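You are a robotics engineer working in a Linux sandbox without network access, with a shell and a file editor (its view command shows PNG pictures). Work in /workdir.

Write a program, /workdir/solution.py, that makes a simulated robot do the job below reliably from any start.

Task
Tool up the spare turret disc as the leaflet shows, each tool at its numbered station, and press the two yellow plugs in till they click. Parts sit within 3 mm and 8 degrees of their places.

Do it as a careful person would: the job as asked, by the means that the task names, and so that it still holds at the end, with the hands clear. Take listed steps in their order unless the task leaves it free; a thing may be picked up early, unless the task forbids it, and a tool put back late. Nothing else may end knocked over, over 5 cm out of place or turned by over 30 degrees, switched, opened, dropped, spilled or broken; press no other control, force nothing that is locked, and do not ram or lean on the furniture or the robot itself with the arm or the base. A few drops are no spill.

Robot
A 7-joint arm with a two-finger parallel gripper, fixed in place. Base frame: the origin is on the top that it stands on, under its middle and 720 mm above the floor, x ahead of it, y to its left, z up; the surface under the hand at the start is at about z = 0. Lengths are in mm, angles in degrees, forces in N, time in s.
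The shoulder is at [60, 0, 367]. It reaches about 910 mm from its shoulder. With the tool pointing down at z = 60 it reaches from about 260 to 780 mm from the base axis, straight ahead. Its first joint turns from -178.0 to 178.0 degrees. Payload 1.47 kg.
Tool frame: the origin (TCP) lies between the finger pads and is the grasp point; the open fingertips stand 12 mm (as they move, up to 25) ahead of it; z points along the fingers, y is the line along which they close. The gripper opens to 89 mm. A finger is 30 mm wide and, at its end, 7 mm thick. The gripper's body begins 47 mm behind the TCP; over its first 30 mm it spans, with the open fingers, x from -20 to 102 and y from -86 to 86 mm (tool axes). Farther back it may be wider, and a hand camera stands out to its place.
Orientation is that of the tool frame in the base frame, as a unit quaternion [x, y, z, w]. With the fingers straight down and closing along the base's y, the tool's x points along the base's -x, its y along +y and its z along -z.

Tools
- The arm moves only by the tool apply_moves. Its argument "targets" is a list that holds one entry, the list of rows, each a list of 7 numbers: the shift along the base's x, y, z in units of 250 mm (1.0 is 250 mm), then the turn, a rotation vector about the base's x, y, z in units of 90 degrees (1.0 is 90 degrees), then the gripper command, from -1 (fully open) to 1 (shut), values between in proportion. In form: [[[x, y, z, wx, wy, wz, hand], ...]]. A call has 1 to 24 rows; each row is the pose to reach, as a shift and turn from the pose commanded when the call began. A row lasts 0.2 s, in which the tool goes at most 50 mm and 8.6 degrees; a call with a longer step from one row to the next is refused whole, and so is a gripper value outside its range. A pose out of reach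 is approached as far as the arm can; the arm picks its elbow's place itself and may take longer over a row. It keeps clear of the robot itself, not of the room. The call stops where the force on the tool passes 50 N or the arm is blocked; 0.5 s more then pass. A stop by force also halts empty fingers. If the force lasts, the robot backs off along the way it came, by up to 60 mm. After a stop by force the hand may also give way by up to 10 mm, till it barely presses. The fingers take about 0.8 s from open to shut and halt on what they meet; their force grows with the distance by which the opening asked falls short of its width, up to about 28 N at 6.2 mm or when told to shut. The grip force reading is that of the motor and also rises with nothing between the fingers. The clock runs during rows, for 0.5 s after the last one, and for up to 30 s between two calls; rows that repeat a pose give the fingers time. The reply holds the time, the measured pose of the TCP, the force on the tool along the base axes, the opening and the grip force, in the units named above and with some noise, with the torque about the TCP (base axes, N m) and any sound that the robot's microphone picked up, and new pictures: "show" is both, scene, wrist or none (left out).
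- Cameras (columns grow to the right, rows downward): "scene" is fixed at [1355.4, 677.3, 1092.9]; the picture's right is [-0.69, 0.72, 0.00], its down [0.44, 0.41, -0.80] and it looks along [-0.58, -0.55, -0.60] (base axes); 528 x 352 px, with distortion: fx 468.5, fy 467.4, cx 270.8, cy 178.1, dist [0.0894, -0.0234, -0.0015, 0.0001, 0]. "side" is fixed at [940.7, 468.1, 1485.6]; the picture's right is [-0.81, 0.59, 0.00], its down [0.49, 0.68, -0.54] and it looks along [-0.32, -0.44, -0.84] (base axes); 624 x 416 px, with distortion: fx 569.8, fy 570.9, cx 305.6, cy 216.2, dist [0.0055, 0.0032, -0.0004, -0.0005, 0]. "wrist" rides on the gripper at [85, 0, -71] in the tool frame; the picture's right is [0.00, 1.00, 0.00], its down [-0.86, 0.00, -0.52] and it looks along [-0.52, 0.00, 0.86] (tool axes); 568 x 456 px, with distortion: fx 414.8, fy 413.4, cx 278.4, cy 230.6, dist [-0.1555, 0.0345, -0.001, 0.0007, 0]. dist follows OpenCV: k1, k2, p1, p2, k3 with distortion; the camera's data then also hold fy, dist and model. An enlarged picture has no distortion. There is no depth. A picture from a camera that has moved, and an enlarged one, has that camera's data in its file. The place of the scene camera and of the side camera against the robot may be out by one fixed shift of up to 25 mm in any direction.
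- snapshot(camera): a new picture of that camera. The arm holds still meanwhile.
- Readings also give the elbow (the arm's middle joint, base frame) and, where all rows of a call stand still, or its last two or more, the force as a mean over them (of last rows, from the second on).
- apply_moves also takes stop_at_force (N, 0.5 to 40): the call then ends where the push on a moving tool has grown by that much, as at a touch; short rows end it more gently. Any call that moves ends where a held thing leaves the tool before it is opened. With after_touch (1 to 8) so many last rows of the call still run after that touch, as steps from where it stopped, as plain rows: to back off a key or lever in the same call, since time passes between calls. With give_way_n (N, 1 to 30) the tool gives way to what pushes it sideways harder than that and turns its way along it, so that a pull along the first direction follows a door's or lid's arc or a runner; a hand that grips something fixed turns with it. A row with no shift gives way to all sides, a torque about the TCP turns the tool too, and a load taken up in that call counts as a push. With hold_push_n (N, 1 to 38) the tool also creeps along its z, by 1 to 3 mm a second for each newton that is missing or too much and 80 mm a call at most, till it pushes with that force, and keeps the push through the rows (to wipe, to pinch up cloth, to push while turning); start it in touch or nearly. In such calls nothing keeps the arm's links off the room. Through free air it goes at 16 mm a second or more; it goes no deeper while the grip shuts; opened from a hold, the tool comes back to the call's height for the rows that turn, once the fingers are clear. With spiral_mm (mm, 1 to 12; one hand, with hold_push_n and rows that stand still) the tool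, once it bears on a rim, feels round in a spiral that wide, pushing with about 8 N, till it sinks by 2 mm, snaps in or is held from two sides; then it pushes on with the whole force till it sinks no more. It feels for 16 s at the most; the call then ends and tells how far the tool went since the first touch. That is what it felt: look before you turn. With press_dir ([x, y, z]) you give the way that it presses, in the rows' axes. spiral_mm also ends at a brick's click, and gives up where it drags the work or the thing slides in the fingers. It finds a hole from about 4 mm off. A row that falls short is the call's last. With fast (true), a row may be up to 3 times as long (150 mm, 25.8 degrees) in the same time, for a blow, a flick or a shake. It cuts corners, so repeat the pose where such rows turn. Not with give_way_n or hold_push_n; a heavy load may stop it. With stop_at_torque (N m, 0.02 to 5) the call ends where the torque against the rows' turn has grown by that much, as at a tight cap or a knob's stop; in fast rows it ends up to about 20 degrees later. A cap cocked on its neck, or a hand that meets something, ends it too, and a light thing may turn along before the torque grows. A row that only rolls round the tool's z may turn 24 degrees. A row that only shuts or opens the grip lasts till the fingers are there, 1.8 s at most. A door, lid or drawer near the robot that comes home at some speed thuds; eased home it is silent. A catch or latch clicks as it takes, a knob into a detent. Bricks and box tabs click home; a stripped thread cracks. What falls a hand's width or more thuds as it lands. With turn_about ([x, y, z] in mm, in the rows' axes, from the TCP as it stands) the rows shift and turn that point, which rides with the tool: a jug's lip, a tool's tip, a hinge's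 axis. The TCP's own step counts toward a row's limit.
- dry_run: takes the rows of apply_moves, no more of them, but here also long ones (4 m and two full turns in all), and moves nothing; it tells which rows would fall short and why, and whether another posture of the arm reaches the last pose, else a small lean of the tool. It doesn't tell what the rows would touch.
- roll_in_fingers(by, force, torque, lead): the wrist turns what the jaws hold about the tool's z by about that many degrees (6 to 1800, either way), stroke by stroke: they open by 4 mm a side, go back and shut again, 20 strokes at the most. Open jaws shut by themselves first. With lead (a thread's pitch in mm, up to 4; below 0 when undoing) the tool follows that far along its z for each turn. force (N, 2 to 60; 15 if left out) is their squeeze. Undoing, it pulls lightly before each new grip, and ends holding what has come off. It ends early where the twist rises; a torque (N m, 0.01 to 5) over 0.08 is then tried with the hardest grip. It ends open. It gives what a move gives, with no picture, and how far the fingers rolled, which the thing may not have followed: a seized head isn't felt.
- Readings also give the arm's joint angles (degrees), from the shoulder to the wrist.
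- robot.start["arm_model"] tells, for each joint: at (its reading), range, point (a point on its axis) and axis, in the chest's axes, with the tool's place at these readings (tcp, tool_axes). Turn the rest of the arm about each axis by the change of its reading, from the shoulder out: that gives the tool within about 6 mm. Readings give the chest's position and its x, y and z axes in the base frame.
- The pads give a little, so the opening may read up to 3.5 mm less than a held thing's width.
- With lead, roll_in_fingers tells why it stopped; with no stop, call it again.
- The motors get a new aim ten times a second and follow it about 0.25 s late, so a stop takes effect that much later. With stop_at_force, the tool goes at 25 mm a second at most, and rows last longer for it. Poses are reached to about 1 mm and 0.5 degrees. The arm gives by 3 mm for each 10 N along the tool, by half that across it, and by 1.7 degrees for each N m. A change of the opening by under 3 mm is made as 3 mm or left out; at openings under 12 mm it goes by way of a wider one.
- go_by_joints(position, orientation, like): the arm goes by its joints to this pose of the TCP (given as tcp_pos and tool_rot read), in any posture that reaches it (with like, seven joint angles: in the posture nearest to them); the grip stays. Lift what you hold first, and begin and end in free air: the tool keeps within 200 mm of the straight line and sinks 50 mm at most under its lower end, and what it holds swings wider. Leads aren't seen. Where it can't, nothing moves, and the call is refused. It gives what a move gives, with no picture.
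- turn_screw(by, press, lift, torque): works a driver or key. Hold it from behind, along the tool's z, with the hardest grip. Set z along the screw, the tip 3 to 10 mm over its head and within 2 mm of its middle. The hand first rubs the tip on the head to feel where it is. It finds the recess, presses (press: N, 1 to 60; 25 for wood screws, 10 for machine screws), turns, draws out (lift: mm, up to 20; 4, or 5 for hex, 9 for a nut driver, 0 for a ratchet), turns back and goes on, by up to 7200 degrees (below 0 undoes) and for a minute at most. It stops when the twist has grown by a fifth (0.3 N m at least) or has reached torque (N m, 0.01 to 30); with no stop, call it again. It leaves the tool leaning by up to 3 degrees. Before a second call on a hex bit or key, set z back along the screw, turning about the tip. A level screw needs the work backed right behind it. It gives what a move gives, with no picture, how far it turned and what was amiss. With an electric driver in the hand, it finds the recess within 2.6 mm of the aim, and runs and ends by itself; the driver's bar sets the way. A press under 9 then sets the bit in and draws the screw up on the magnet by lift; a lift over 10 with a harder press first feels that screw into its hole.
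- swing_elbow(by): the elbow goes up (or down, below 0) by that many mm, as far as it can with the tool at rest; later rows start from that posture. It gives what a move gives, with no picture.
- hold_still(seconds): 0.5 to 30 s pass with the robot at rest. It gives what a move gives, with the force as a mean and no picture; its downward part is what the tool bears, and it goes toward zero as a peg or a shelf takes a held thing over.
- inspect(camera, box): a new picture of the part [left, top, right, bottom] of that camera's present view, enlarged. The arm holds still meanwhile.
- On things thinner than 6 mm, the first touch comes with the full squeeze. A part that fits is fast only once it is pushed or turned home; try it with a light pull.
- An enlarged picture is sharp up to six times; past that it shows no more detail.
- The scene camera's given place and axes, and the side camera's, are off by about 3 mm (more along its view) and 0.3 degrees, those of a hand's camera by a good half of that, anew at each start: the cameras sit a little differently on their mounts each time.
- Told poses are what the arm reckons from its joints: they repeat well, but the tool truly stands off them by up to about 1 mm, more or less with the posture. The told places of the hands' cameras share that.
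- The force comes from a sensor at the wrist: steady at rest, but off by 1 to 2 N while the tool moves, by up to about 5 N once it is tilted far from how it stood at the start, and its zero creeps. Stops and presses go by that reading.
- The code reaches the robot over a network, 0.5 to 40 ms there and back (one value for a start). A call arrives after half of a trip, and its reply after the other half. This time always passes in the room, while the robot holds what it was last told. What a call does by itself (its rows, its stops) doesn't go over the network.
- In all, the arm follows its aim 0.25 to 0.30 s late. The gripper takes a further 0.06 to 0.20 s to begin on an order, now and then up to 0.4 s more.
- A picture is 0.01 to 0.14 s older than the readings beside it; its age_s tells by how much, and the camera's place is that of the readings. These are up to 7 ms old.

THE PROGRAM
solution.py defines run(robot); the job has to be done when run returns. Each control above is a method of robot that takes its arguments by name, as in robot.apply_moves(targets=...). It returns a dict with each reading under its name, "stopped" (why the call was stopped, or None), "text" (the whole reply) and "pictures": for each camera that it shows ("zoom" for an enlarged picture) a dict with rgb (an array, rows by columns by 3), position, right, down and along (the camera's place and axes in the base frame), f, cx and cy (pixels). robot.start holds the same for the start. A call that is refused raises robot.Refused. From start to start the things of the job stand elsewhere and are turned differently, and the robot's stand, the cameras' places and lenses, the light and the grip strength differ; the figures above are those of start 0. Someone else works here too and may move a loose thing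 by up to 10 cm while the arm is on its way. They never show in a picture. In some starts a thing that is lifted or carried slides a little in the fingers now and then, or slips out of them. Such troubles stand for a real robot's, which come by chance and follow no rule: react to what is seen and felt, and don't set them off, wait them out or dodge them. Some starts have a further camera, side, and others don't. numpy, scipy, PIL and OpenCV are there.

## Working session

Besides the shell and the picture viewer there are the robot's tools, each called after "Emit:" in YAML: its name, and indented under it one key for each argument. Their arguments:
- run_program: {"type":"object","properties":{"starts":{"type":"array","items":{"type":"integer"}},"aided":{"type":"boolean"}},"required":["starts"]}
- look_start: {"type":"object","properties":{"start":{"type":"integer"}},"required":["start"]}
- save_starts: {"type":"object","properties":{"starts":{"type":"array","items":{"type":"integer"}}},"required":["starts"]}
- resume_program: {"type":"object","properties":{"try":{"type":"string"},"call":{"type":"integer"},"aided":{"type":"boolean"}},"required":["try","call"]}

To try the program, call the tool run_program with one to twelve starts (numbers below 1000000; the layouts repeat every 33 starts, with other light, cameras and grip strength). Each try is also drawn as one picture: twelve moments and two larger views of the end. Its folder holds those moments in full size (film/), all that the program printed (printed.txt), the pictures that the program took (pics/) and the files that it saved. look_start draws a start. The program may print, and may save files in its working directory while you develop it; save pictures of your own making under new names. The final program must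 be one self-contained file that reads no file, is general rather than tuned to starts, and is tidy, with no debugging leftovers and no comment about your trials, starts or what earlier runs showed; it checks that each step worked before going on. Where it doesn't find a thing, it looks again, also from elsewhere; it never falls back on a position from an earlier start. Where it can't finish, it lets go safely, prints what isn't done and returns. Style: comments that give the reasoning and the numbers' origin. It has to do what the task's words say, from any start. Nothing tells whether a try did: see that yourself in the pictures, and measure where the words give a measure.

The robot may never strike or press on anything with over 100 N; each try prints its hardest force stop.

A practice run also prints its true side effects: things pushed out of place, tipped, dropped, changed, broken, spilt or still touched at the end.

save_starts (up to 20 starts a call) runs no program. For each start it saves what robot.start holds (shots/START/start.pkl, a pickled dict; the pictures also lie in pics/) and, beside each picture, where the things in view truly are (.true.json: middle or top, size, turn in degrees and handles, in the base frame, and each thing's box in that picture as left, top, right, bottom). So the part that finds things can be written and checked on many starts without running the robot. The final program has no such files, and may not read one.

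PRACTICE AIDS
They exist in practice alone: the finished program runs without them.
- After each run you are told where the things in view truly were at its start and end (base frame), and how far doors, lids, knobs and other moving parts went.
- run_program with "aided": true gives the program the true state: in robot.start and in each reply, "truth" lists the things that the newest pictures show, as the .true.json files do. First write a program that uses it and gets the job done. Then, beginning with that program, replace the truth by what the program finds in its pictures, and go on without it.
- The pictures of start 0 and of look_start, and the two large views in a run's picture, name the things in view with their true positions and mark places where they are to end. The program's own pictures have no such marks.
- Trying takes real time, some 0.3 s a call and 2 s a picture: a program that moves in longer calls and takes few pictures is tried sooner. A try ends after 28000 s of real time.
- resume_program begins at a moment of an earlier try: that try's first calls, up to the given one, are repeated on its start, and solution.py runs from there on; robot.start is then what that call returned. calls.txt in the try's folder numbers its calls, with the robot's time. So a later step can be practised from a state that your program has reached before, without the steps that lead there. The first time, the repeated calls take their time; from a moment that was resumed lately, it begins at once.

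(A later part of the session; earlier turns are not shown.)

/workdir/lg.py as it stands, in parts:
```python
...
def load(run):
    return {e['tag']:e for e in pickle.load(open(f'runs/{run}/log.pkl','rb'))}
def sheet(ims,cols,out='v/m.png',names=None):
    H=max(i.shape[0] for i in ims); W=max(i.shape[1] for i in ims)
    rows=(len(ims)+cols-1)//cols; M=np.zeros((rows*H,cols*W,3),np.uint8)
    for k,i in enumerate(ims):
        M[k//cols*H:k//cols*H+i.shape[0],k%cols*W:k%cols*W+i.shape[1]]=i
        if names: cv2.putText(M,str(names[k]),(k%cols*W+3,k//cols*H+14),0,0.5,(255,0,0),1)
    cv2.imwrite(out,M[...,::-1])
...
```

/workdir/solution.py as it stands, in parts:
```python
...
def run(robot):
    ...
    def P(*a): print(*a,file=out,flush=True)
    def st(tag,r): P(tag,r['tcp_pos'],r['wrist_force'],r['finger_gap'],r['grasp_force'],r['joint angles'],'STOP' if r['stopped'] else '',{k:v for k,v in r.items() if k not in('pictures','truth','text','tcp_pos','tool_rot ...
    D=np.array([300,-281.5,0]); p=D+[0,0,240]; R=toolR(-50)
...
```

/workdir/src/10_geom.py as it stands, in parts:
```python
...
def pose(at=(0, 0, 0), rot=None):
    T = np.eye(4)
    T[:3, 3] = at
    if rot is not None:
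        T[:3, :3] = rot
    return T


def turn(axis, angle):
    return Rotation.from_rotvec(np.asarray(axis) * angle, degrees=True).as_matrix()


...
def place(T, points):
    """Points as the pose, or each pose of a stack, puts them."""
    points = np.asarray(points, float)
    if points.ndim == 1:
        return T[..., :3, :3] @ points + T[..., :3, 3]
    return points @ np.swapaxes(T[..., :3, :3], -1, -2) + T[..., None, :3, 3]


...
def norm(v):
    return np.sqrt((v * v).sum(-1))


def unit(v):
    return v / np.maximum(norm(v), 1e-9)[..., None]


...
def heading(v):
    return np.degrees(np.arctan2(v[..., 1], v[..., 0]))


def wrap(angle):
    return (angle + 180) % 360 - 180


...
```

View /workdir/v/m.png

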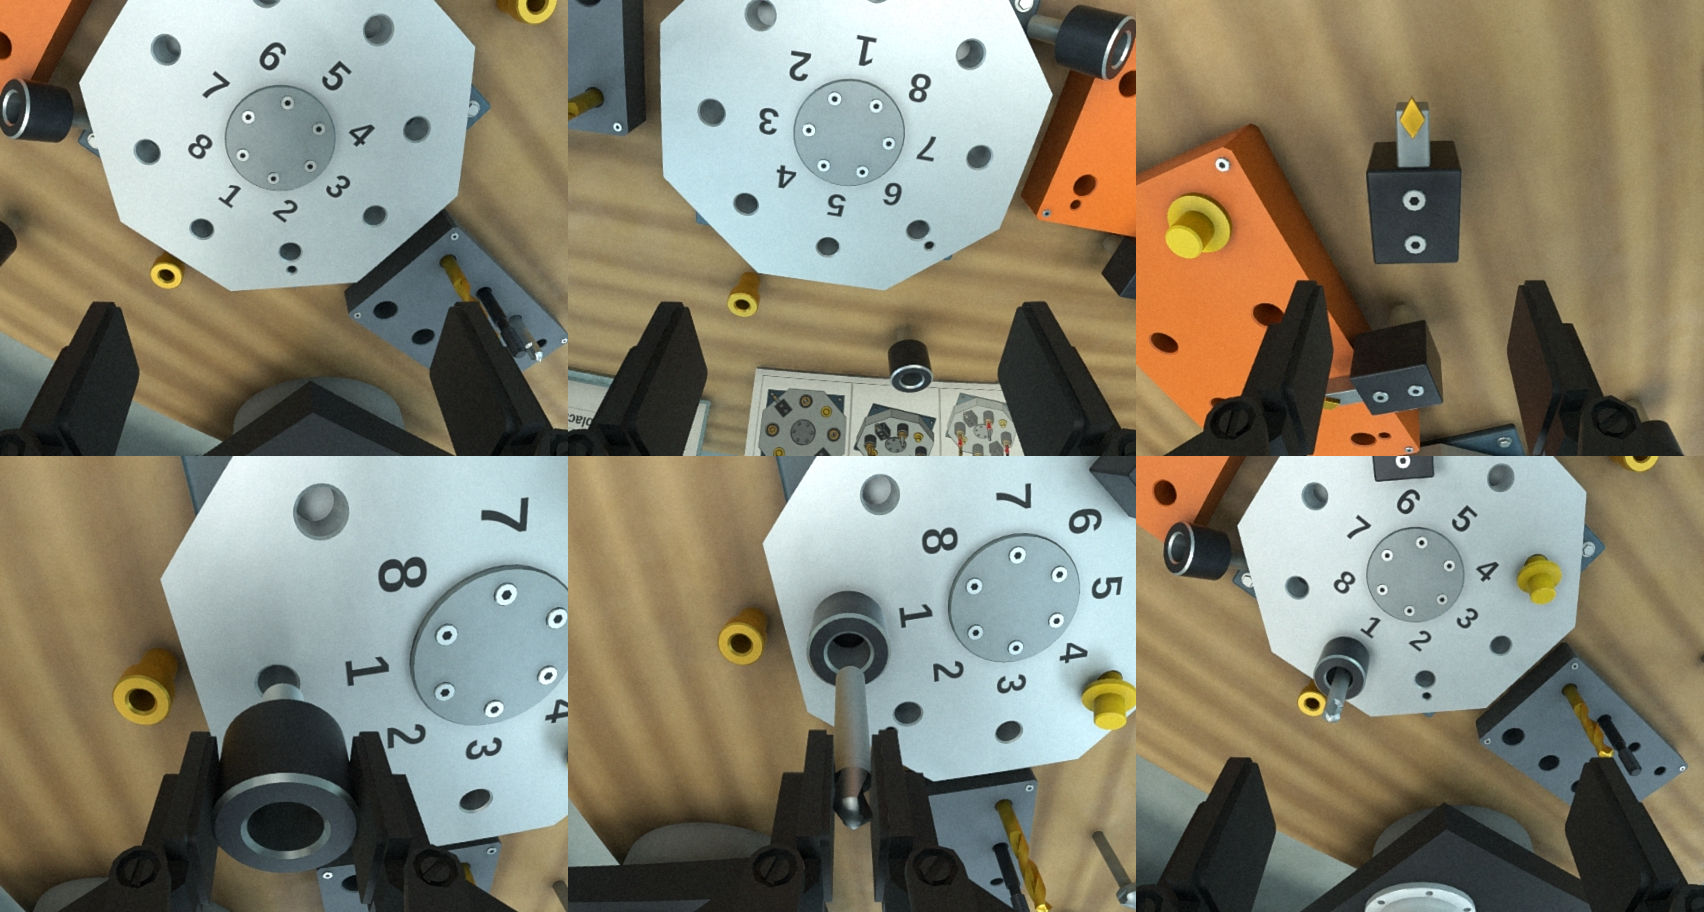

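View /workdir/v/n.png

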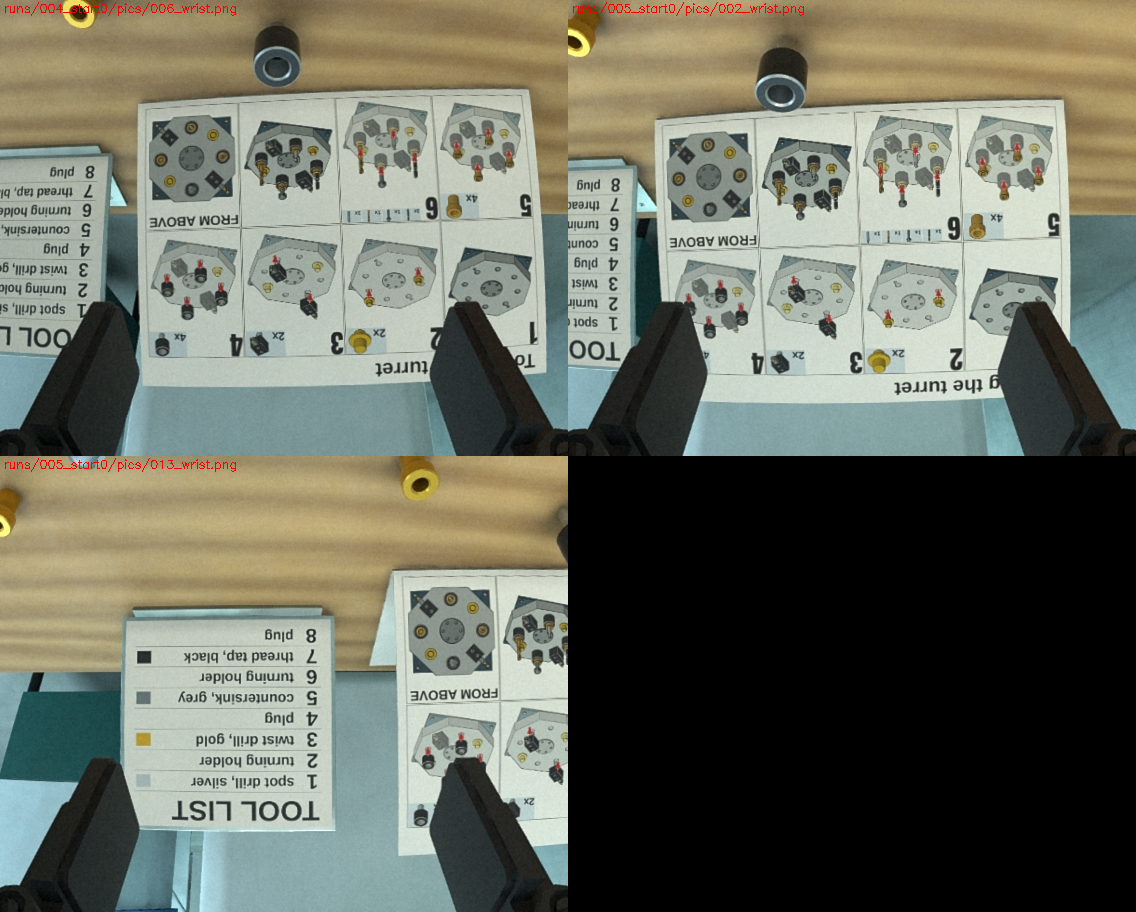

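```bash
cd /workdir; python3 - <<'E'
import json,glob,numpy as np
R=[];names={}
for s in range(33):
    th={}
    for f in glob.glob(f'shots/{s}/pics/*.true.json'):
        for t in json.load(open(f))['things']: th[(t['name'],tuple(t['centre']))]=t
    P=np.array([t['centre'] for t in th.values() if max(t['size'])<130])
    az=np.degrees(np.arctan2(P[:,1],P[:,0]-60)); r=np.hypot(P[:,1],P[:,0]-60)
    o=[(t['name'],t['centre'],t['size'],t['yaw']) for t in th.values() if max(t['size'])>=130]
    print(s,len(P),az.min().round(),az.max().round(),r.min().round(),r.max().round(),o)
E
cat runs/008_start0/calls.txt | head -20; ls runs/008_start0
```

```text
0 16 -119.0 -8.0 265.0 734.0 []
1 16 -136.0 3.0 172.0 669.0 []
2 16 -116.0 -16.0 228.0 701.0 []
3 16 -144.0 -10.0 208.0 599.0 []
4 16 -122.0 -1.0 264.0 693.0 []
5 13 -57.0 46.0 198.0 829.0 [('leaflet', [784.0, -31.0, 133.0], [420.0, 193.0, 265.0], -133.0)]
6 16 -137.0 3.0 224.0 667.0 []
7 15 -132.0 -5.0 226.0 768.0 []
8 16 -122.0 -6.0 214.0 688.0 []
9 16 -81.0 49.0 194.0 810.0 []
10 16 -131.0 -10.0 214.0 756.0 []
11 16 -103.0 -2.0 215.0 715.0 []
12 16 -120.0 0.0 218.0 741.0 []
13 15 -128.0 -9.0 286.0 739.0 [('leaflet', [421.0, -604.0, 133.0], [420.0, 193.0, 265.0], -176.0)]
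14 16 -77.0 51.0 143.0 773.0 []
15 16 -104.0 41.0 106.0 770.0 []
16 16 -123.0 -1.0 205.0 707.0 []
17 16 -139.0 -8.0 222.0 766.0 []
18 16 -103.0 -1.0 236.0 742.0 []
19 14 -127.0 -11.0 243.0 712.0 [('leaflet', [411.0, -621.0, 133.0], [420.0, 193.0, 265.0], -177.0)]
20 12 -25.0 48.0 179.0 807.0 []
21 16 -143.0 -3.0 115.0 622.0 []
22 15 -114.0 3.0 128.0 676.0 [('leaflet', [496.0, -590.0, 133.0], [420.0, 193.0, 265.0], 175.0)]
23 16 -65.0 46.0 194.0 807.0 []
24 14 -100.0 -3.0 286.0 762.0 []
25 15 -54.0 46.0 194.0 778.0 []
26 16 -111.0 -1.0 236.0 749.0 []
27 16 -94.0 -13.0 214.0 822.0 []
28 16 -107.0 -9.0 240.0 818.0 []
29 16 -123.0 2.0 277.0 746.0 []
30 16 -136.0 -6.0 289.0 700.0 []
31 16 -115.0 -4.0 225.0 811.0 []
32 14 -100.0 -13.0 232.0 837.0 [('leaflet', [401.0, -599.0, 133.0], [420.0, 193.0, 265.0], -179.0)]
1 3.0 s go_by_joints
2 4.0 s apply_moves
3 4.0 s snapshot
4 7.0 s apply_moves
5 7.0 s snapshot
6 9.3 s apply_moves
7 9.4 s snapshot
8 13.9 s apply_moves
9 13.9 s snapshot
10 16.9 s apply_moves
11 16.9 s snapshot
12 19.3 s apply_moves
13 19.3 s snapshot
14 23.6 s apply_moves
15 25.4 s apply_moves
16 25.4 s snapshot
17 26.8 s apply_moves
18 27.7 s apply_moves
19 30.1 s apply_moves
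20 31.1 s hold_still
calls.txt
film
film.png
log.pkl
out.txt
pics
printed.txt
solution.py
```

```bash
cd /workdir; cat > src/40_arm.py <<'E'


# ------------------------------------------------------------------- the arm

def hand_rot(yaw, pitch=0.0):
    """Fingers down with the camera's side toward `yaw`; `pitch` swings the fingers toward that side."""
    return turn(Z, yaw) @ turn(Y, -pitch) @ np.diag([1.0, -1.0, -1.0])


def raised(T, by):
    T = T.copy()
    T[..., 2, 3] += by
    return T


def rotation_vector(R):
    return Rotation.from_matrix(R).as_rotvec(degrees=True)


class Kinematics:
    """Forward and inverse kinematics of the told arm model, for many postures at once."""

    def __init__(self, start):
        model = start["arm_model"]
        chest = pose(start["chest position"], np.transpose(start["chest axes"]))
        self.zero = np.array(model["at"])
        self.points = place(chest, model["point"])
        self.axes = unit(np.array(model["axis"]) @ chest[:3, :3].T)
        self.tool = chest @ pose(model["tcp"], Rotation.from_matrix(np.transpose(model["tool_axes"])).as_matrix())
        self.shoulder = self.points[0]
        # Well inside the joints' ranges; the elbow stays bent (it is straight at 23 degrees), the
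        # upper arm leans back only a little, and the hand stays off the forearm.
        self.low = np.array([-170, -55, -90, 40, -140, -65, -163])
        self.high = np.array([170, 100, 90, 168, 140, 135, 163])

    def links(self, joints):
        """How each link has moved from the model's posture: one pose for each posture and joint."""
        turns = np.radians(joints - self.zero)[..., None] * self.axes
        T = np.zeros((*joints.shape, 4, 4))
        T[..., :3, :3] = Rotation.from_rotvec(turns.reshape(-1, 3)).as_matrix().reshape(*joints.shape, 3, 3)
        T[..., :3, 3] = self.points - (T[..., :3, :3] @ self.points[..., None])[..., 0]
        T[..., 3, 3] = 1
        for k in range(1, 7):
            T[:, k] = T[:, k - 1] @ T[:, k]
        return T

    def forward(self, joints):
        return self.links(joints)[:, -1] @ self.tool

    def plain_posture(self, tools):
        """A first guess: the arm in one upright plane, elbow up, the last joint making the turn."""
        out = heading(tools[:, :3, 3] - 200 * tools[:, :3, 2] - self.shoulder)
        untilted = Rotation.from_matrix(tools[:, :3, :3] @ hand_rot(0)).as_quat()
        yaw = 2 * np.degrees(np.arctan2(untilted[:, 2], untilted[:, 3]))
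        joints = np.tile([0.0, 15, 0, 110, 0, 50, 0], (len(tools), 1))
        joints[:, 0], joints[:, 6] = out, wrap(out - yaw)
        return joints

    def solve(self, tools, guess=None):
        """Postures for a stack of tool poses, and which of them are true and within the limits."""
        joints = self.plain_posture(tools) if guess is None else np.broadcast_to(guess, (len(tools), 7)).copy()
        lever = 250.0  # mm that weigh as much as a radian
        for step in range(24):
            links = self.links(joints)
            now = links[:, -1] @ self.tool
            miss = np.hstack([(tools - now)[:, :3, 3] / lever,
                              np.radians(rotation_vector(tools[:, :3, :3] @ np.swapaxes(now[:, :3, :3], 1, 2)))])
            axes = (links[..., :3, :3] @ self.axes[..., None])[..., 0]
            points = (links[..., :3, :3] @ self.points[..., None])[..., 0] + links[..., :3, 3]
            J = np.concatenate([np.cross(axes, now[:, None, :3, 3] - points) / lever, axes], axis=2)
            # The spare freedom goes to keeping the two twisting joints near their middles.
            ease = -np.radians(joints) * [0, 0, 0.5, 0, 0.25, 0, 0] * (step < 16)
            rest = miss - (ease[:, None] @ J)[:, 0]
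            damping = np.eye(6) * (0.02 if step < 8 else 0.001)
            change = ease + (J @ np.linalg.solve(np.swapaxes(J, 1, 2) @ J + damping, rest[..., None]))[..., 0]
            joints += np.degrees(change) / np.maximum(1, abs(change).max(1, keepdims=True) / 0.5)
            joints[:, 3] = np.maximum(joints[:, 3], 30)
        return joints, (norm(miss) < 0.004) & ((joints > self.low) & (joints < self.high)).all(1)
E
cat > /tmp/t.py <<'E'
import pickle,time
exec(open('/workdir/src/10_geom.py').read()); exec(open('/workdir/src/40_arm.py').read())
s=pickle.load(open('/workdir/shots/0/start.pkl','rb')); K=Kinematics(s)
L=pickle.load(open('/workdir/runs/008_start0/log.pkl','rb'))+pickle.load(open('/workdir/runs/007_start2/log.pkl','rb'))
T=np.array([pose(e['state']['tcp_pos'],Rotation.from_quat(e['state']['tool_rot']).as_matrix()) for e in L]); Q=np.array([e['state']['joint angles'] for e in L])
F=K.forward(Q); print('fk err',norm((F-T)[:,:3,3]).round(1))
t=time.time(); q,ok=K.solve(T); print(time.time()-t,ok)
for a,b in list(zip(q,Q))[::3]: print(a.round(),b.round())
t=time.time(); q,ok=K.solve(np.tile(T,(20,1,1))); print(len(q),time.time()-t)
E
python3 /tmp/t.py
```

```text
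fk err [1.  0.4 0.7 0.2 0.7 0.3 0.3 0.4 0.9 0.9 0.3 0.4 0.5 0.5 0.4 0.6 0.7 0.3
 0.8 0.5 0.2 0.4 0.6 0.4 0.2 0.5 0.8 0.4 0.4 0.2 0.8 1.2 0.6 0.8 0.5 0.5
 0.3 0.3 0.6 0.6 0.9 0.9]
0.007822513580322266 [ True  True  True  True  True  True  True  True  True  True  True  True
  True  True  True  True  True  True  True False  True  True  True  True
  True  True  True  True False  True  True  True  True  True  True  True
  True  True  True  True  True  True]
[-49. -12.  -0. 145.   0.  47.   0.] [-47. -12.  -2. 145.  -0.  47.   1.]
[-50. -12.  -0. 145.   0.  47.   0.] [-46. -12.  -3. 145.  -1.  47.   1.]
[-50. -12.   0. 145.  -0.  47.   1.] [-49. -12.  -0. 145.  -0.  47.   1.]
[-63.  14.  -0. 146.  -0.  20.  -3.] [-61.  14.  -2. 146.   1.  20.  -4.]
[-49.  18.   0. 132.   1.  30.  -4.] [-50.  18.   1. 132.  -0.  30.  -4.]
[ -8.   5.  -0. 148.  -1.  26.   2.] [-27.   6.  18. 148.  -4.  26.   5.]
[-39. -10.  -0. 162.   0.  29. -29.] [-40. -10.   2. 162.   1.  29. -29.]
[-39.   1.   0. 162.   1.  17. -29.] [-39.   1.   0. 162.   1.  17. -29.]
[-38. -17.  -0. 161.   0.  36. -29.] [-52. -18.  15. 161.   8.  36. -34.]
[-50. -16.  -0. 141.   0.  55.   0.] [-62. -16.  12. 141.   4.  55.  -3.]
[-28.   3.   1. 148.  18.  32.  63.] [-26.   3.  -1. 148.  18.  32.  63.]
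[-56.  32.   4. 108.  11.  42.  73.] [-52.  32.   0. 108.  15.  43.  71.]
[ 14. -22. -10. 136.  39.  42. -70.] [  9. -21.  -6. 136.  41.  42. -71.]
[  14.  -22.  -10.  136.   39.   41. -160.] [  36.  -25.  -30.  137.   26.   36. -151.]
840 0.0891733169555664
```

```bash
cd /workdir; sed -i 's/self.high = np.array(\[170, 100, 90, 168, 140, 135, 163\])/self.high = np.array([170, 100, 90, 173, 140, 135, 163])/' src/40_arm.py
cat > src/collect1.py <<'E'
import pickle,time
def run(robot):
    t0=time.time(); K=Kinematics(robot.start); log=[]; out=open('out.txt','w')
    def go(T,tag):
        q,ok=K.solve(T[None])
        try: r=robot.go_by_joints(position=T[:3,3].tolist(),orientation=Rotation.from_matrix(T[:3,:3]).as_quat().tolist(),like=q[0].tolist())
        except robot.Refused as e: print(tag,'refused',e,file=out); return
        s=robot.snapshot(camera='wrist')
        print(tag,ok,q[0].round(),r['joint angles'],r['time'],(np.array(r['tcp_pos'])-T[:3,3]).round(1),(np.array(s['tcp_pos'])-T[:3,3]).round(1),r['stopped'],s['pictures']['wrist'].get('age_s'),round(time.time()-t0,1),file=out,flush=True)
        log.append(dict(tag=tag,pic=s['pictures']['wrist'],state={k:v for k,v in s.items() if k not in('pictures',)},truth=s.get('truth')))
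        return s
    CAM=np.array([85,0,-71.])
    for az,r,z in [(-45,300,620),(0,300,620),(45,300,620),(50,620,560),(20,620,560),(-10,620,560),(-40,620,560),(-70,620,560),(-100,620,560),(-130,620,560),(-135,300,620),(-90,300,620)]:
        R=hand_rot(az,31); go(pose(turn(Z,az)@[r,0,z]+[60,0,0]-R@CAM,R),f's{az}_{r}')
    th={tuple(t['centre']):t for e in log for t in e['truth']}
    plugs=sorted([t for t in th.values() if 'plug' in t['name']],key=lambda t:t['centre'][0])
    tw=[t for t in th.values() if 'twist' in t['name']][0]; sp=[t for t in th.values() if 'spot' in t['name']][0]
    ex=unit((np.array(tw['centre'])-sp['centre'])*[1,1,0]); ey=np.cross(Z,ex)
    D=(np.array(tw['centre'])+181*ex+6*ey)*[1,1,0]; az=heading(D-[60,0,0]); print('disc',D,heading(ex),file=out)
    for y in (-120,0,120): go(pose(D+[0,0,250],hand_rot(az+y)),f'cal{y}')
    pickle.dump(log,open('log.pkl','wb')); pickle.dump({k:v for k,v in robot.start.items() if k!='pictures'},open('start.pkl','wb'))
E
cat src/10_geom.py src/40_arm.py src/collect1.py > solution.py
```

```text
(no output)
```

Emit:
run_program:
  starts: [2,5,18,15]
  aided: true

```text
start 2: the program crashed; ended at 3 s after 3 calls; force stops 0; side effects: none; picture: runs/009_start2/film.png
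truly, at the start (base frame, mm): round tool holder middle [553.0, -141.0, 32.0], turned -27.0 degrees; brass reducing sleeve middle [310.0, -94.0, 19.0], turned -138.0 degrees; spot drill middle [-43.0, -286.0, 45.0], turned 180.0 degrees; round tool holder middle [247.0, -131.0, 32.0], turned -147.0 degrees; brass reducing sleeve middle [144.0, -429.0, 19.0], turned 73.0 degrees; twist drill middle [69.0, -286.0, 66.0], turned 180.0 degrees; round tool holder middle [647.0, -384.0, 32.0], turned -4.0 degrees; brass reducing sleeve middle [-43.0, -214.0, 25.0], turned 180.0 degrees; countersink middle [43.0, -398.0, 44.0], turned 41.0 degrees; round tool holder middle [634.0, -210.0, 38.0], turned 180.0 degrees; brass reducing sleeve middle [47.0, -451.0, 19.0], turned 44.0 degrees; thread tap middle [13.0, -286.0, 56.0], turned 180.0 degrees; square turning holder middle [410.0, -104.0, 35.0], turned -49.0 degrees; square turning holder middle [453.0, -381.0, 18.0], turned 22.0 degrees; yellow blanking plug middle [568.0, -290.0, 39.0], turned 180.0 degrees; yellow blanking plug middle [634.0, -290.0, 39.0], turned 180.0 degrees
truly, at the end (base frame, mm): round tool holder middle [553.0, -141.0, 32.0], turned -27.0 degrees; brass reducing sleeve middle [310.0, -94.0, 19.0], turned -138.0 degrees; spot drill middle [-43.0, -286.0, 45.0], turned 180.0 degrees; round tool holder middle [247.0, -131.0, 32.0], turned -147.0 degrees; brass reducing sleeve middle [144.0, -429.0, 19.0], turned 73.0 degrees; twist drill middle [69.0, -286.0, 66.0], turned 180.0 degrees; round tool holder middle [647.0, -384.0, 32.0], turned -4.0 degrees; brass reducing sleeve middle [-43.0, -214.0, 25.0], turned 180.0 degrees; countersink middle [43.0, -398.0, 44.0], turned 41.0 degrees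; round tool holder middle [634.0, -210.0, 38.0], turned 180.0 degrees; brass reducing sleeve middle [47.0, -451.0, 19.0], turned 44.0 degrees; thread tap middle [13.0, -286.0, 56.0], turned 180.0 degrees; square turning holder middle [410.0, -104.0, 35.0], turned -49.0 degrees; square turning holder middle [453.0, -381.0, 18.0], turned 22.0 degrees; yellow blanking plug middle [568.0, -290.0, 39.0], turned 180.0 degrees; yellow blanking plug middle [634.0, -290.0, 39.0], turned 180.0 degrees
Traceback (most recent call last):
  File "solution.py", line 271, in run
    R=hand_rot(az,31); go(pose(turn(Z,az)@[r,0,z]+[60,0,0]-R@CAM,R),f's{az}_{r}')
                       ~~^^^^^^^^^^^^^^^^^^^^^^^^^^^^^^^^^^^^^^^^^^^^^^^^^^^^^^^^
  File "solution.py", line 266, in go
    print(tag,ok,q[0].round(),r['joint angles'],r['time'],(np.array(r['tcp_pos'])-T[:3,3]).round(1),(np.array(s['tcp_pos'])-T[:3,3]).round(1),r['stopped'],s['pictures']['wrist'].get('age_s'),round(time.time()-t0,1),file=out,flush=True)
                                                                                                              ~^^^^^^^^^^^
KeyError: 'tcp_pos'

start 5: the program crashed; ended at 4 s after 3 calls; force stops 0; side effects: none; picture: runs/009_start5/film.png
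truly, at the start (base frame, mm): round tool holder middle [304.0, 237.0, 32.0], turned 83.0 degrees; brass reducing sleeve middle [306.0, -208.0, 19.0], turned 121.0 degrees; round tool holder middle [732.0, 252.0, 32.0], turned -107.0 degrees; twist drill middle [286.0, -47.0, 66.0], turned -135.0 degrees; round tool holder middle [807.0, 359.0, 32.0], turned 58.0 degrees; countersink middle [168.0, -166.0, 49.0], turned -135.0 degrees; round tool holder middle [566.0, 528.0, 32.0], turned 61.0 degrees; brass reducing sleeve middle [456.0, -117.0, 19.0], turned -104.0 degrees; thread tap middle [247.0, -87.0, 56.0], turned -135.0 degrees; square turning holder middle [411.0, 315.0, 14.0], turned 115.0 degrees; square turning holder middle [676.0, 119.0, 33.0], turned 30.0 degrees; yellow blanking plug middle [642.0, 303.0, 39.0], turned -135.0 degrees; yellow blanking plug middle [689.0, 349.0, 39.0], turned -135.0 degrees; leaflet middle [784.0, -31.0, 133.0], turned -133.0 degrees
truly, at the end (base frame, mm): round tool holder middle [304.0, 237.0, 32.0], turned 83.0 degrees; brass reducing sleeve middle [306.0, -208.0, 19.0], turned 121.0 degrees; spot drill middle [207.0, -127.0, 45.0], turned -135.0 degrees; round tool holder middle [732.0, 252.0, 32.0], turned -107.0 degrees; brass reducing sleeve middle [97.0, -230.0, 19.0], turned -25.0 degrees; twist drill middle [286.0, -47.0, 66.0], turned -135.0 degrees; round tool holder middle [807.0, 359.0, 32.0], turned 58.0 degrees; brass reducing sleeve middle [272.0, -127.0, 19.0], turned 62.0 degrees; countersink middle [168.0, -166.0, 49.0], turned -135.0 degrees; round tool holder middle [566.0, 528.0, 32.0], turned 61.0 degrees; brass reducing sleeve middle [456.0, -117.0, 19.0], turned -104.0 degrees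; thread tap middle [247.0, -87.0, 56.0], turned -135.0 degrees; square turning holder middle [411.0, 315.0, 14.0], turned 115.0 degrees; square turning holder middle [676.0, 119.0, 33.0], turned 30.0 degrees; yellow blanking plug middle [642.0, 303.0, 39.0], turned -135.0 degrees; yellow blanking plug middle [689.0, 349.0, 39.0], turned -135.0 degrees
Traceback (most recent call last):
  File "solution.py", line 271, in run
    R=hand_rot(az,31); go(pose(turn(Z,az)@[r,0,z]+[60,0,0]-R@CAM,R),f's{az}_{r}')
                       ~~^^^^^^^^^^^^^^^^^^^^^^^^^^^^^^^^^^^^^^^^^^^^^^^^^^^^^^^^
  File "solution.py", line 266, in go
    print(tag,ok,q[0].round(),r['joint angles'],r['time'],(np.array(r['tcp_pos'])-T[:3,3]).round(1),(np.array(s['tcp_pos'])-T[:3,3]).round(1),r['stopped'],s['pictures']['wrist'].get('age_s'),round(time.time()-t0,1),file=out,flush=True)
                                                                                                              ~^^^^^^^^^^^
KeyError: 'tcp_pos'

start 18: the program crashed; ended at 4 s after 3 calls; force stops 0; side effects: none; picture: runs/009_start18/film.png
truly, at the start (base frame, mm): round tool holder middle [431.0, -101.0, 20.0], turned -147.0 degrees; brass reducing sleeve middle [377.0, -52.0, 12.0], turned 21.0 degrees; spot drill middle [7.0, -236.0, 45.0], turned 180.0 degrees; round tool holder middle [560.0, -7.0, 32.0], turned 41.0 degrees; brass reducing sleeve middle [7.0, -284.0, 19.0], turned 31.0 degrees; twist drill middle [119.0, -236.0, 66.0], turned 180.0 degrees; round tool holder middle [699.0, -101.0, 32.0], turned -64.0 degrees; brass reducing sleeve middle [96.0, -275.0, 20.0], turned 167.0 degrees; countersink middle [105.0, -337.0, 44.0], turned -144.0 degrees; round tool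 holder middle [684.0, -160.0, 38.0], turned 180.0 degrees; brass reducing sleeve middle [166.0, -325.0, 12.0], turned 88.0 degrees; thread tap middle [63.0, -236.0, 56.0], turned 180.0 degrees; square turning holder middle [490.0, -359.0, 18.0], turned -34.0 degrees; square turning holder middle [759.0, -250.0, 33.0], turned 139.0 degrees; yellow blanking plug middle [618.0, -240.0, 39.0], turned 180.0 degrees; yellow blanking plug middle [684.0, -240.0, 39.0], turned 180.0 degrees
truly, at the end (base frame, mm): round tool holder middle [431.0, -101.0, 20.0], turned -147.0 degrees; brass reducing sleeve middle [377.0, -52.0, 12.0], turned 21.0 degrees; spot drill middle [7.0, -236.0, 45.0], turned 180.0 degrees; round tool holder middle [560.0, -7.0, 32.0], turned 41.0 degrees; brass reducing sleeve middle [7.0, -284.0, 19.0], turned 31.0 degrees; twist drill middle [119.0, -236.0, 66.0], turned 180.0 degrees; round tool holder middle [699.0, -101.0, 32.0], turned -64.0 degrees; brass reducing sleeve middle [96.0, -275.0, 20.0], turned 167.0 degrees; countersink middle [105.0, -337.0, 44.0], turned -144.0 degrees; round tool holder middle [684.0, -160.0, 38.0], turned 180.0 degrees; brass reducing sleeve middle [166.0, -325.0, 12.0], turned 88.0 degrees; thread tap middle [63.0, -236.0, 56.0], turned 180.0 degrees; square turning holder middle [490.0, -359.0, 18.0], turned -34.0 degrees; square turning holder middle [759.0, -250.0, 33.0], turned 139.0 degrees; yellow blanking plug middle [618.0, -240.0, 39.0], turned 180.0 degrees; yellow blanking plug middle [684.0, -240.0, 39.0], turned 180.0 degrees
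Traceback (most recent call last):
  File "solution.py", line 271, in run
    R=hand_rot(az,31); go(pose(turn(Z,az)@[r,0,z]+[60,0,0]-R@CAM,R),f's{az}_{r}')
                       ~~^^^^^^^^^^^^^^^^^^^^^^^^^^^^^^^^^^^^^^^^^^^^^^^^^^^^^^^^
  File "solution.py", line 266, in go
    print(tag,ok,q[0].round(),r['joint angles'],r['time'],(np.array(r['tcp_pos'])-T[:3,3]).round(1),(np.array(s['tcp_pos'])-T[:3,3]).round(1),r['stopped'],s['pictures']['wrist'].get('age_s'),round(time.time()-t0,1),file=out,flush=True)
                                                                                                              ~^^^^^^^^^^^
KeyError: 'tcp_pos'

start 15: the program crashed; ended at 4 s after 3 calls; force stops 0; side effects: none; picture: runs/009_start15/film.png
truly, at the start (base frame, mm): round tool holder middle [486.0, 373.0, 32.0], turned -36.0 degrees; brass reducing sleeve middle [164.0, 22.0, 19.0], turned -116.0 degrees; spot drill middle [172.0, -233.0, 45.0], turned -135.0 degrees; round tool holder middle [775.0, 285.0, 32.0], turned 60.0 degrees; brass reducing sleeve middle [333.0, -258.0, 19.0], turned 92.0 degrees; twist drill middle [251.0, -153.0, 66.0], turned -135.0 degrees; round tool holder middle [287.0, 196.0, 32.0], turned -115.0 degrees; brass reducing sleeve middle [176.0, -293.0, 19.0], turned -80.0 degrees; countersink middle [298.0, -310.0, 44.0], turned -134.0 degrees; round tool holder middle [779.0, 150.0, 32.0], turned -63.0 degrees; brass reducing sleeve middle [-3.0, -262.0, 19.0], turned -101.0 degrees; thread tap middle [211.0, -193.0, 56.0], turned -135.0 degrees; square turning holder middle [666.0, 97.0, 18.0], turned -129.0 degrees; square turning holder middle [415.0, 264.0, 35.0], turned -90.0 degrees; yellow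 blanking plug middle [607.0, 197.0, 39.0], turned -135.0 degrees; yellow blanking plug middle [653.0, 243.0, 39.0], turned -135.0 degrees
truly, at the end (base frame, mm): round tool holder middle [486.0, 373.0, 32.0], turned -36.0 degrees; brass reducing sleeve middle [164.0, 22.0, 19.0], turned -116.0 degrees; spot drill middle [172.0, -233.0, 45.0], turned -135.0 degrees; round tool holder middle [775.0, 285.0, 32.0], turned 60.0 degrees; brass reducing sleeve middle [333.0, -258.0, 19.0], turned 92.0 degrees; twist drill middle [251.0, -153.0, 66.0], turned -135.0 degrees; round tool holder middle [287.0, 196.0, 32.0], turned -115.0 degrees; brass reducing sleeve middle [176.0, -293.0, 19.0], turned -80.0 degrees; countersink middle [298.0, -310.0, 44.0], turned -134.0 degrees; round tool holder middle [779.0, 150.0, 32.0], turned -63.0 degrees; brass reducing sleeve middle [-3.0, -262.0, 19.0], turned -101.0 degrees; thread tap middle [211.0, -193.0, 56.0], turned -135.0 degrees; square turning holder middle [666.0, 97.0, 18.0], turned -129.0 degrees; square turning holder middle [415.0, 264.0, 35.0], turned -90.0 degrees; yellow blanking plug middle [607.0, 197.0, 39.0], turned -135.0 degrees; yellow blanking plug middle [653.0, 243.0, 39.0], turned -135.0 degrees
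Traceback (most recent call last):
  File "solution.py", line 271, in run
    R=hand_rot(az,31); go(pose(turn(Z,az)@[r,0,z]+[60,0,0]-R@CAM,R),f's{az}_{r}')
                       ~~^^^^^^^^^^^^^^^^^^^^^^^^^^^^^^^^^^^^^^^^^^^^^^^^^^^^^^^^
  File "solution.py", line 266, in go
    print(tag,ok,q[0].round(),r['joint angles'],r['time'],(np.array(r['tcp_pos'])-T[:3,3]).round(1),(np.array(s['tcp_pos'])-T[:3,3]).round(1),r['stopped'],s['pictures']['wrist'].get('age_s'),round(time.time()-t0,1),file=out,flush=True)
                                                                                                              ~^^^^^^^^^^^
KeyError: 'tcp_pos'
```

```bash
cd /workdir; python3 - <<'E'
s=open('src/collect1.py').read()
s=s.replace("(np.array(s['tcp_pos'])-T[:3,3]).round(1),","list(s),").replace("for k,v in s.items() if k not in('pictures',)},truth","for k,v in r.items() if k not in('pictures',)},truth")
open('src/collect1.py','w').write(s)
E
cat src/10_geom.py src/40_arm.py src/collect1.py > solution.py
```

```text
(no output)
```

Emit:
run_program:
  starts: [18]
  aided: true

```text
start 18: the program ran to its end; ended at 31 s after 29 calls; force stops 0; side effects: none; picture: runs/010_start18/film.png
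truly, at the start (base frame, mm): round tool holder middle [431.0, -101.0, 20.0], turned -147.0 degrees; brass reducing sleeve middle [377.0, -52.0, 12.0], turned 21.0 degrees; spot drill middle [7.0, -236.0, 45.0], turned 180.0 degrees; round tool holder middle [560.0, -7.0, 32.0], turned 41.0 degrees; brass reducing sleeve middle [7.0, -284.0, 19.0], turned 31.0 degrees; twist drill middle [119.0, -236.0, 66.0], turned 180.0 degrees; round tool holder middle [699.0, -101.0, 32.0], turned -64.0 degrees; brass reducing sleeve middle [96.0, -275.0, 20.0], turned 167.0 degrees; countersink middle [105.0, -337.0, 44.0], turned -144.0 degrees; round tool holder middle [684.0, -160.0, 38.0], turned 180.0 degrees; brass reducing sleeve middle [166.0, -325.0, 12.0], turned 88.0 degrees; thread tap middle [63.0, -236.0, 56.0], turned 180.0 degrees; square turning holder middle [490.0, -359.0, 18.0], turned -34.0 degrees; square turning holder middle [759.0, -250.0, 33.0], turned 139.0 degrees; yellow blanking plug middle [618.0, -240.0, 39.0], turned 180.0 degrees; yellow blanking plug middle [684.0, -240.0, 39.0], turned 180.0 degrees
truly, at the end (base frame, mm): round tool holder middle [431.0, -101.0, 20.0], turned -147.0 degrees; brass reducing sleeve middle [377.0, -52.0, 12.0], turned 21.0 degrees; spot drill middle [7.0, -236.0, 45.0], turned 180.0 degrees; round tool holder middle [560.0, -7.0, 32.0], turned 41.0 degrees; brass reducing sleeve middle [7.0, -284.0, 19.0], turned 31.0 degrees; twist drill middle [119.0, -236.0, 66.0], turned 180.0 degrees; round tool holder middle [699.0, -101.0, 32.0], turned -64.0 degrees; brass reducing sleeve middle [96.0, -275.0, 20.0], turned 167.0 degrees; countersink middle [105.0, -337.0, 44.0], turned -144.0 degrees; round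 tool holder middle [684.0, -160.0, 38.0], turned 180.0 degrees; brass reducing sleeve middle [166.0, -325.0, 12.0], turned 88.0 degrees; thread tap middle [63.0, -236.0, 56.0], turned 180.0 degrees; square turning holder middle [490.0, -359.0, 18.0], turned -34.0 degrees; square turning holder middle [759.0, -250.0, 33.0], turned 139.0 degrees; yellow blanking plug middle [618.0, -240.0, 39.0], turned 180.0 degrees; yellow blanking plug middle [684.0, -240.0, 39.0], turned 180.0 degrees
```

```bash
cd /workdir; cat runs/010_start18/out.txt
```

```text
s-45_300 refused it found no way there; nothing moved
s0_300 [False] [  0. -66.   0. 143.  -0.  72.   0.] [0.2, -65.7, -0.1, 142.9, -0.1, 71.8, 0.2] 3.6 [ 0.3 -0.2 -0.6] ['stopped', 'text', 'taken', 'truth', 'pictures'] None 0.018 4.2
s45_300 [False] [ 45. -66.   0. 143.  -0.  72.   0.] [44.0, -65.4, 0.5, 142.6, 0.7, 71.9, -1.0] 5.2 [0.  0.4 0. ] ['stopped', 'text', 'taken', 'truth', 'pictures'] None 0.022 6.9
s50_620 [ True] [ 50.  -2.   0. 110.  -0.  41.   0.] [50.2, -1.9, -0.2, 110.2, -0.3, 40.8, 0.1] 7.4 [0.5 0.3 0.1] ['stopped', 'text', 'taken', 'truth', 'pictures'] None 0.03 8.9
s20_620 [ True] [ 20.  -2.   0. 110.  -0.  41.   0.] [33.4, -2.1, -13.4, 110.3, -0.7, 40.7, 0.4] 8.8 [ 0.6 -0.8 -0.5] ['stopped', 'text', 'taken', 'truth', 'pictures'] None 0.037 10.9
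s-10_620 [ True] [-10.  -2.   0. 110.  -0.  41.   0.] [-7.4, -2.0, -2.6, 110.3, 0.0, 40.7, -0.2] 10.5 [ 0.2 -0.5 -0.3] ['stopped', 'text', 'taken', 'truth', 'pictures'] None 0.023 13.0
s-40_620 [ True] [-40.  -2.   0. 110.  -0.  41.   0.] [-22.1, -2.2, -17.9, 110.3, -0.6, 40.9, 0.2] 11.8 [-1.5 -1.3 -0.1] ['stopped', 'text', 'taken', 'truth', 'pictures'] None 0.048 14.8
s-70_620 [ True] [-70.  -2.   0. 110.  -0.  41.   0.] [-67.1, -2.0, -2.9, 110.3, 0.0, 40.9, -0.1] 13.7 [-0.1  0.  -0.3] ['stopped', 'text', 'taken', 'truth', 'pictures'] None 0.034 17.2
s-100_620 [ True] [-100.   -2.   -0.  110.    0.   41.   -0.] [-78.9, -2.0, -20.7, 109.9, -1.1, 41.1, 0.8] 15.8 [ 1.1 -0.8  0.4] ['stopped', 'text', 'taken', 'truth', 'pictures'] None 0.039 20.0
s-130_620 [ True] [-130.   -2.   -0.  110.    0.   41.   -0.] [-118.3, -2.0, -11.5, 110.0, -0.6, 41.1, 0.4] 17.5 [ 0.6 -0.7  0.2] ['stopped', 'text', 'taken', 'truth', 'pictures'] None 0.022 21.8
s-135_300 [False] [-135.  -66.   -0.  143.    0.   72.   -0.] [-131.7, -65.5, -1.3, 142.6, -2.6, 72.0, 2.6] 20.3 [-0.5  0.1  0.1] ['stopped', 'text', 'taken', 'truth', 'pictures'] None 0.044 24.4
s-90_300 [False] [-90. -66.  -0. 143.   0.  72.  -0.] [-88.5, -65.7, -0.6, 142.9, -1.1, 71.7, 1.2] 21.9 [ 0.2 -0.3  0.1] ['stopped', 'text', 'taken', 'truth', 'pictures'] None 0.047 26.7
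disc [ 300. -230.    0.] 0.0
cal-120 [ True] [-44. -21.   0. 151.  -0.  50. 120.] [-43.7, -20.8, 0.0, 151.3, -0.2, 49.5, 120.2] 25.1 [ 0.1  0.2 -0.2] ['stopped', 'text', 'taken', 'truth', 'pictures'] None 0.038 29.9
cal0 [ True] [-44. -21.   0. 151.  -0.  50.   0.] [-40.6, -20.7, -3.3, 151.0, -1.4, 49.8, 0.8] 28.1 [-0.1 -0.3  0.2] ['stopped', 'text', 'taken', 'truth', 'pictures'] None 0.025 33.0
cal120 [ True] [ -44.  -21.    0.  151.   -0.   50. -120.] [-42.3, -20.7, -1.6, 151.0, -0.6, 49.8, -119.6] 31.2 [-0.2 -0.1  0.1] ['stopped', 'text', 'taken', 'truth', 'pictures'] None 0.036 35.5
```

```bash
cd /workdir; python3 -c "
from lg import *
L=load('010_start18')
sheet([cv2.resize(e['pic']['rgb'],None,fx=.7,fy=.7,interpolation=cv2.INTER_AREA) for e in L.values()][:12],4,'v/m.png',list(L))
for e in L.values(): print(e['tag'],e['pic']['rgb'][380:420,60:100].reshape(-1,3).mean(0).round(1), e['pic']['rgb'].reshape(-1,3).mean(0).round(1))"
```

```text
s0_300 [31.4 31.9 29.6] [145.2 132.5 114.5]
s45_300 [31.3 31.2 29. ] [124.6 121.8 110.9]
s50_620 [33.9 32.3 28.2] [128.1 136.1 132.8]
s20_620 [36.  31.9 26.5] [142.1 135.8 120.1]
s-10_620 [36.5 34.5 31.6] [152.1 129.3 101.2]
s-40_620 [34.3 36.9 36. ] [139.5 125.2 106. ]
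s-70_620 [35.7 37.1 34.9] [129.4 127.5 114.1]
s-100_620 [31.5 31.7 29. ] [118.9 116.7 101.5]
s-130_620 [33.7 34.9 32.9] [128.7 128.8 113.9]
s-135_300 [28.4 31.4 31.3] [129.1 122.1 104.4]
s-90_300 [30.1 31.6 30.3] [135.6 125.2 106.5]
cal-120 [30.  26.1 21.8] [139.5 124.7 107.1]
cal0 [23.2 25.  24.1] [113.9 109.   99.6]
cal120 [31.4 30.7 28.5] [131.  126.3 116.5]
```

View /workdir/v/m.png

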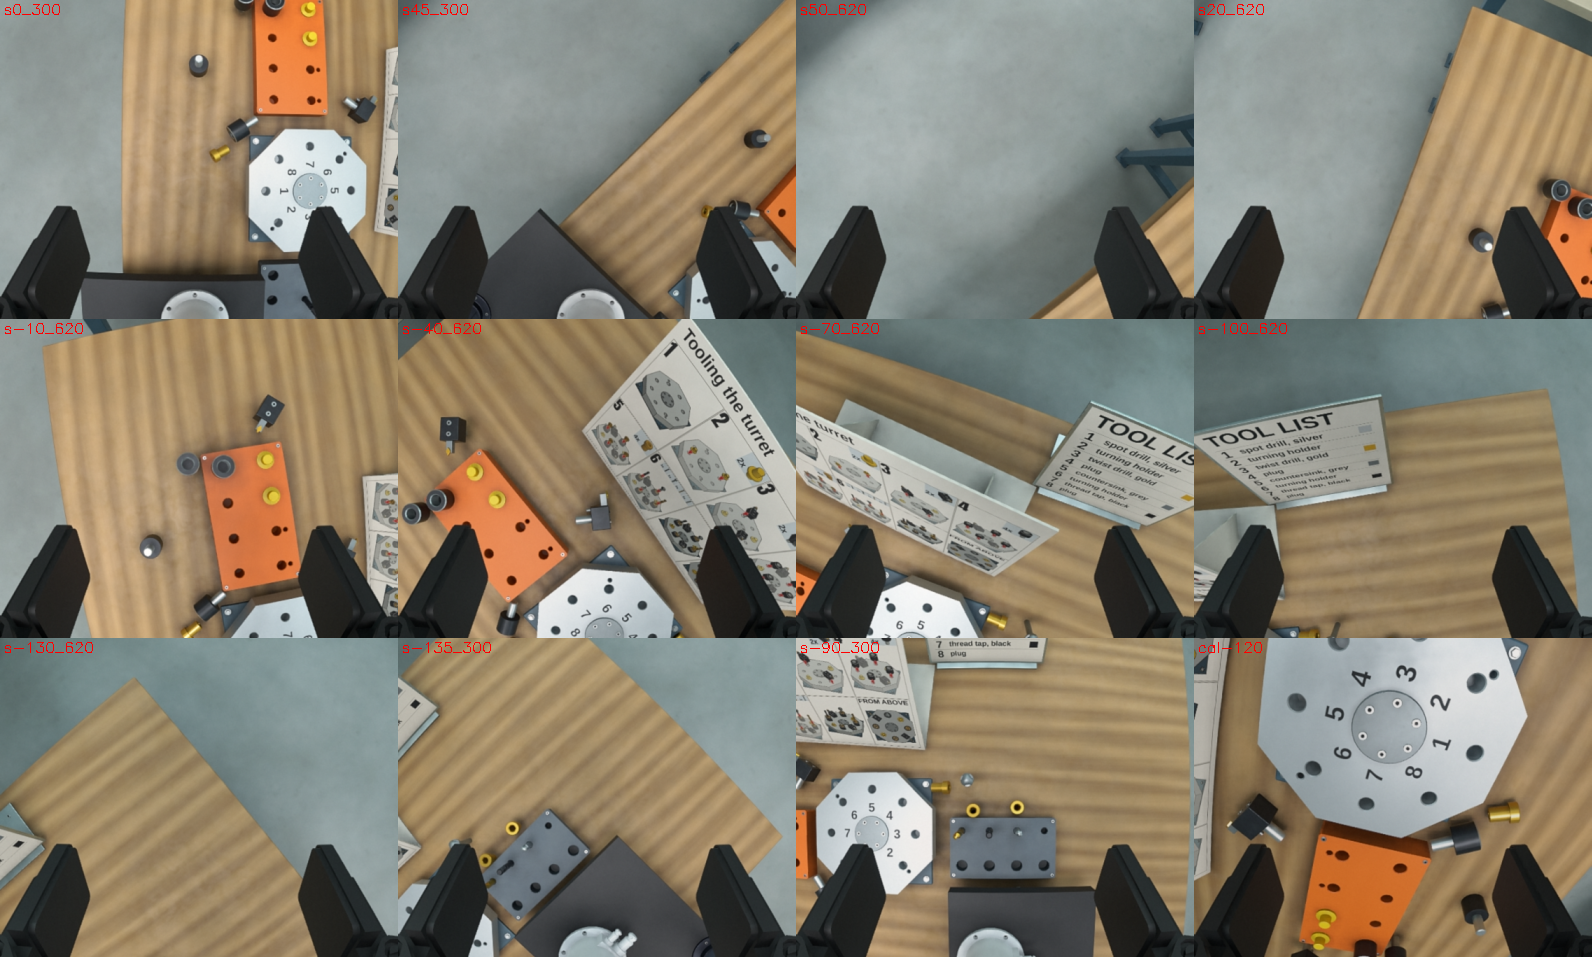

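```bash
cd /workdir; python3 - <<'E'
s=open('src/collect1.py').read()
a=s.index("    for az,r,z in"); b=s.index("    th={")
s=s[:a]+"""    for az,r,z,p in [(a,400,600,15) for a in (-90,-45,0,45)]+[(a,600,560,28) for a in (50,20,-10,-40,-70,-100,-130)]+[(-135,400,600,15)]:
        R=hand_rot(az,p); go(pose(turn(Z,az)@[r,0,z]+[60,0,0]-R@CAM,R),f's{az}_{r}')
"""+s[b:]
s=s.replace("list(s),","")
open('src/collect1.py','w').write(s)
E
cat src/10_geom.py src/40_arm.py src/collect1.py > solution.py
```

```text
(no output)
```

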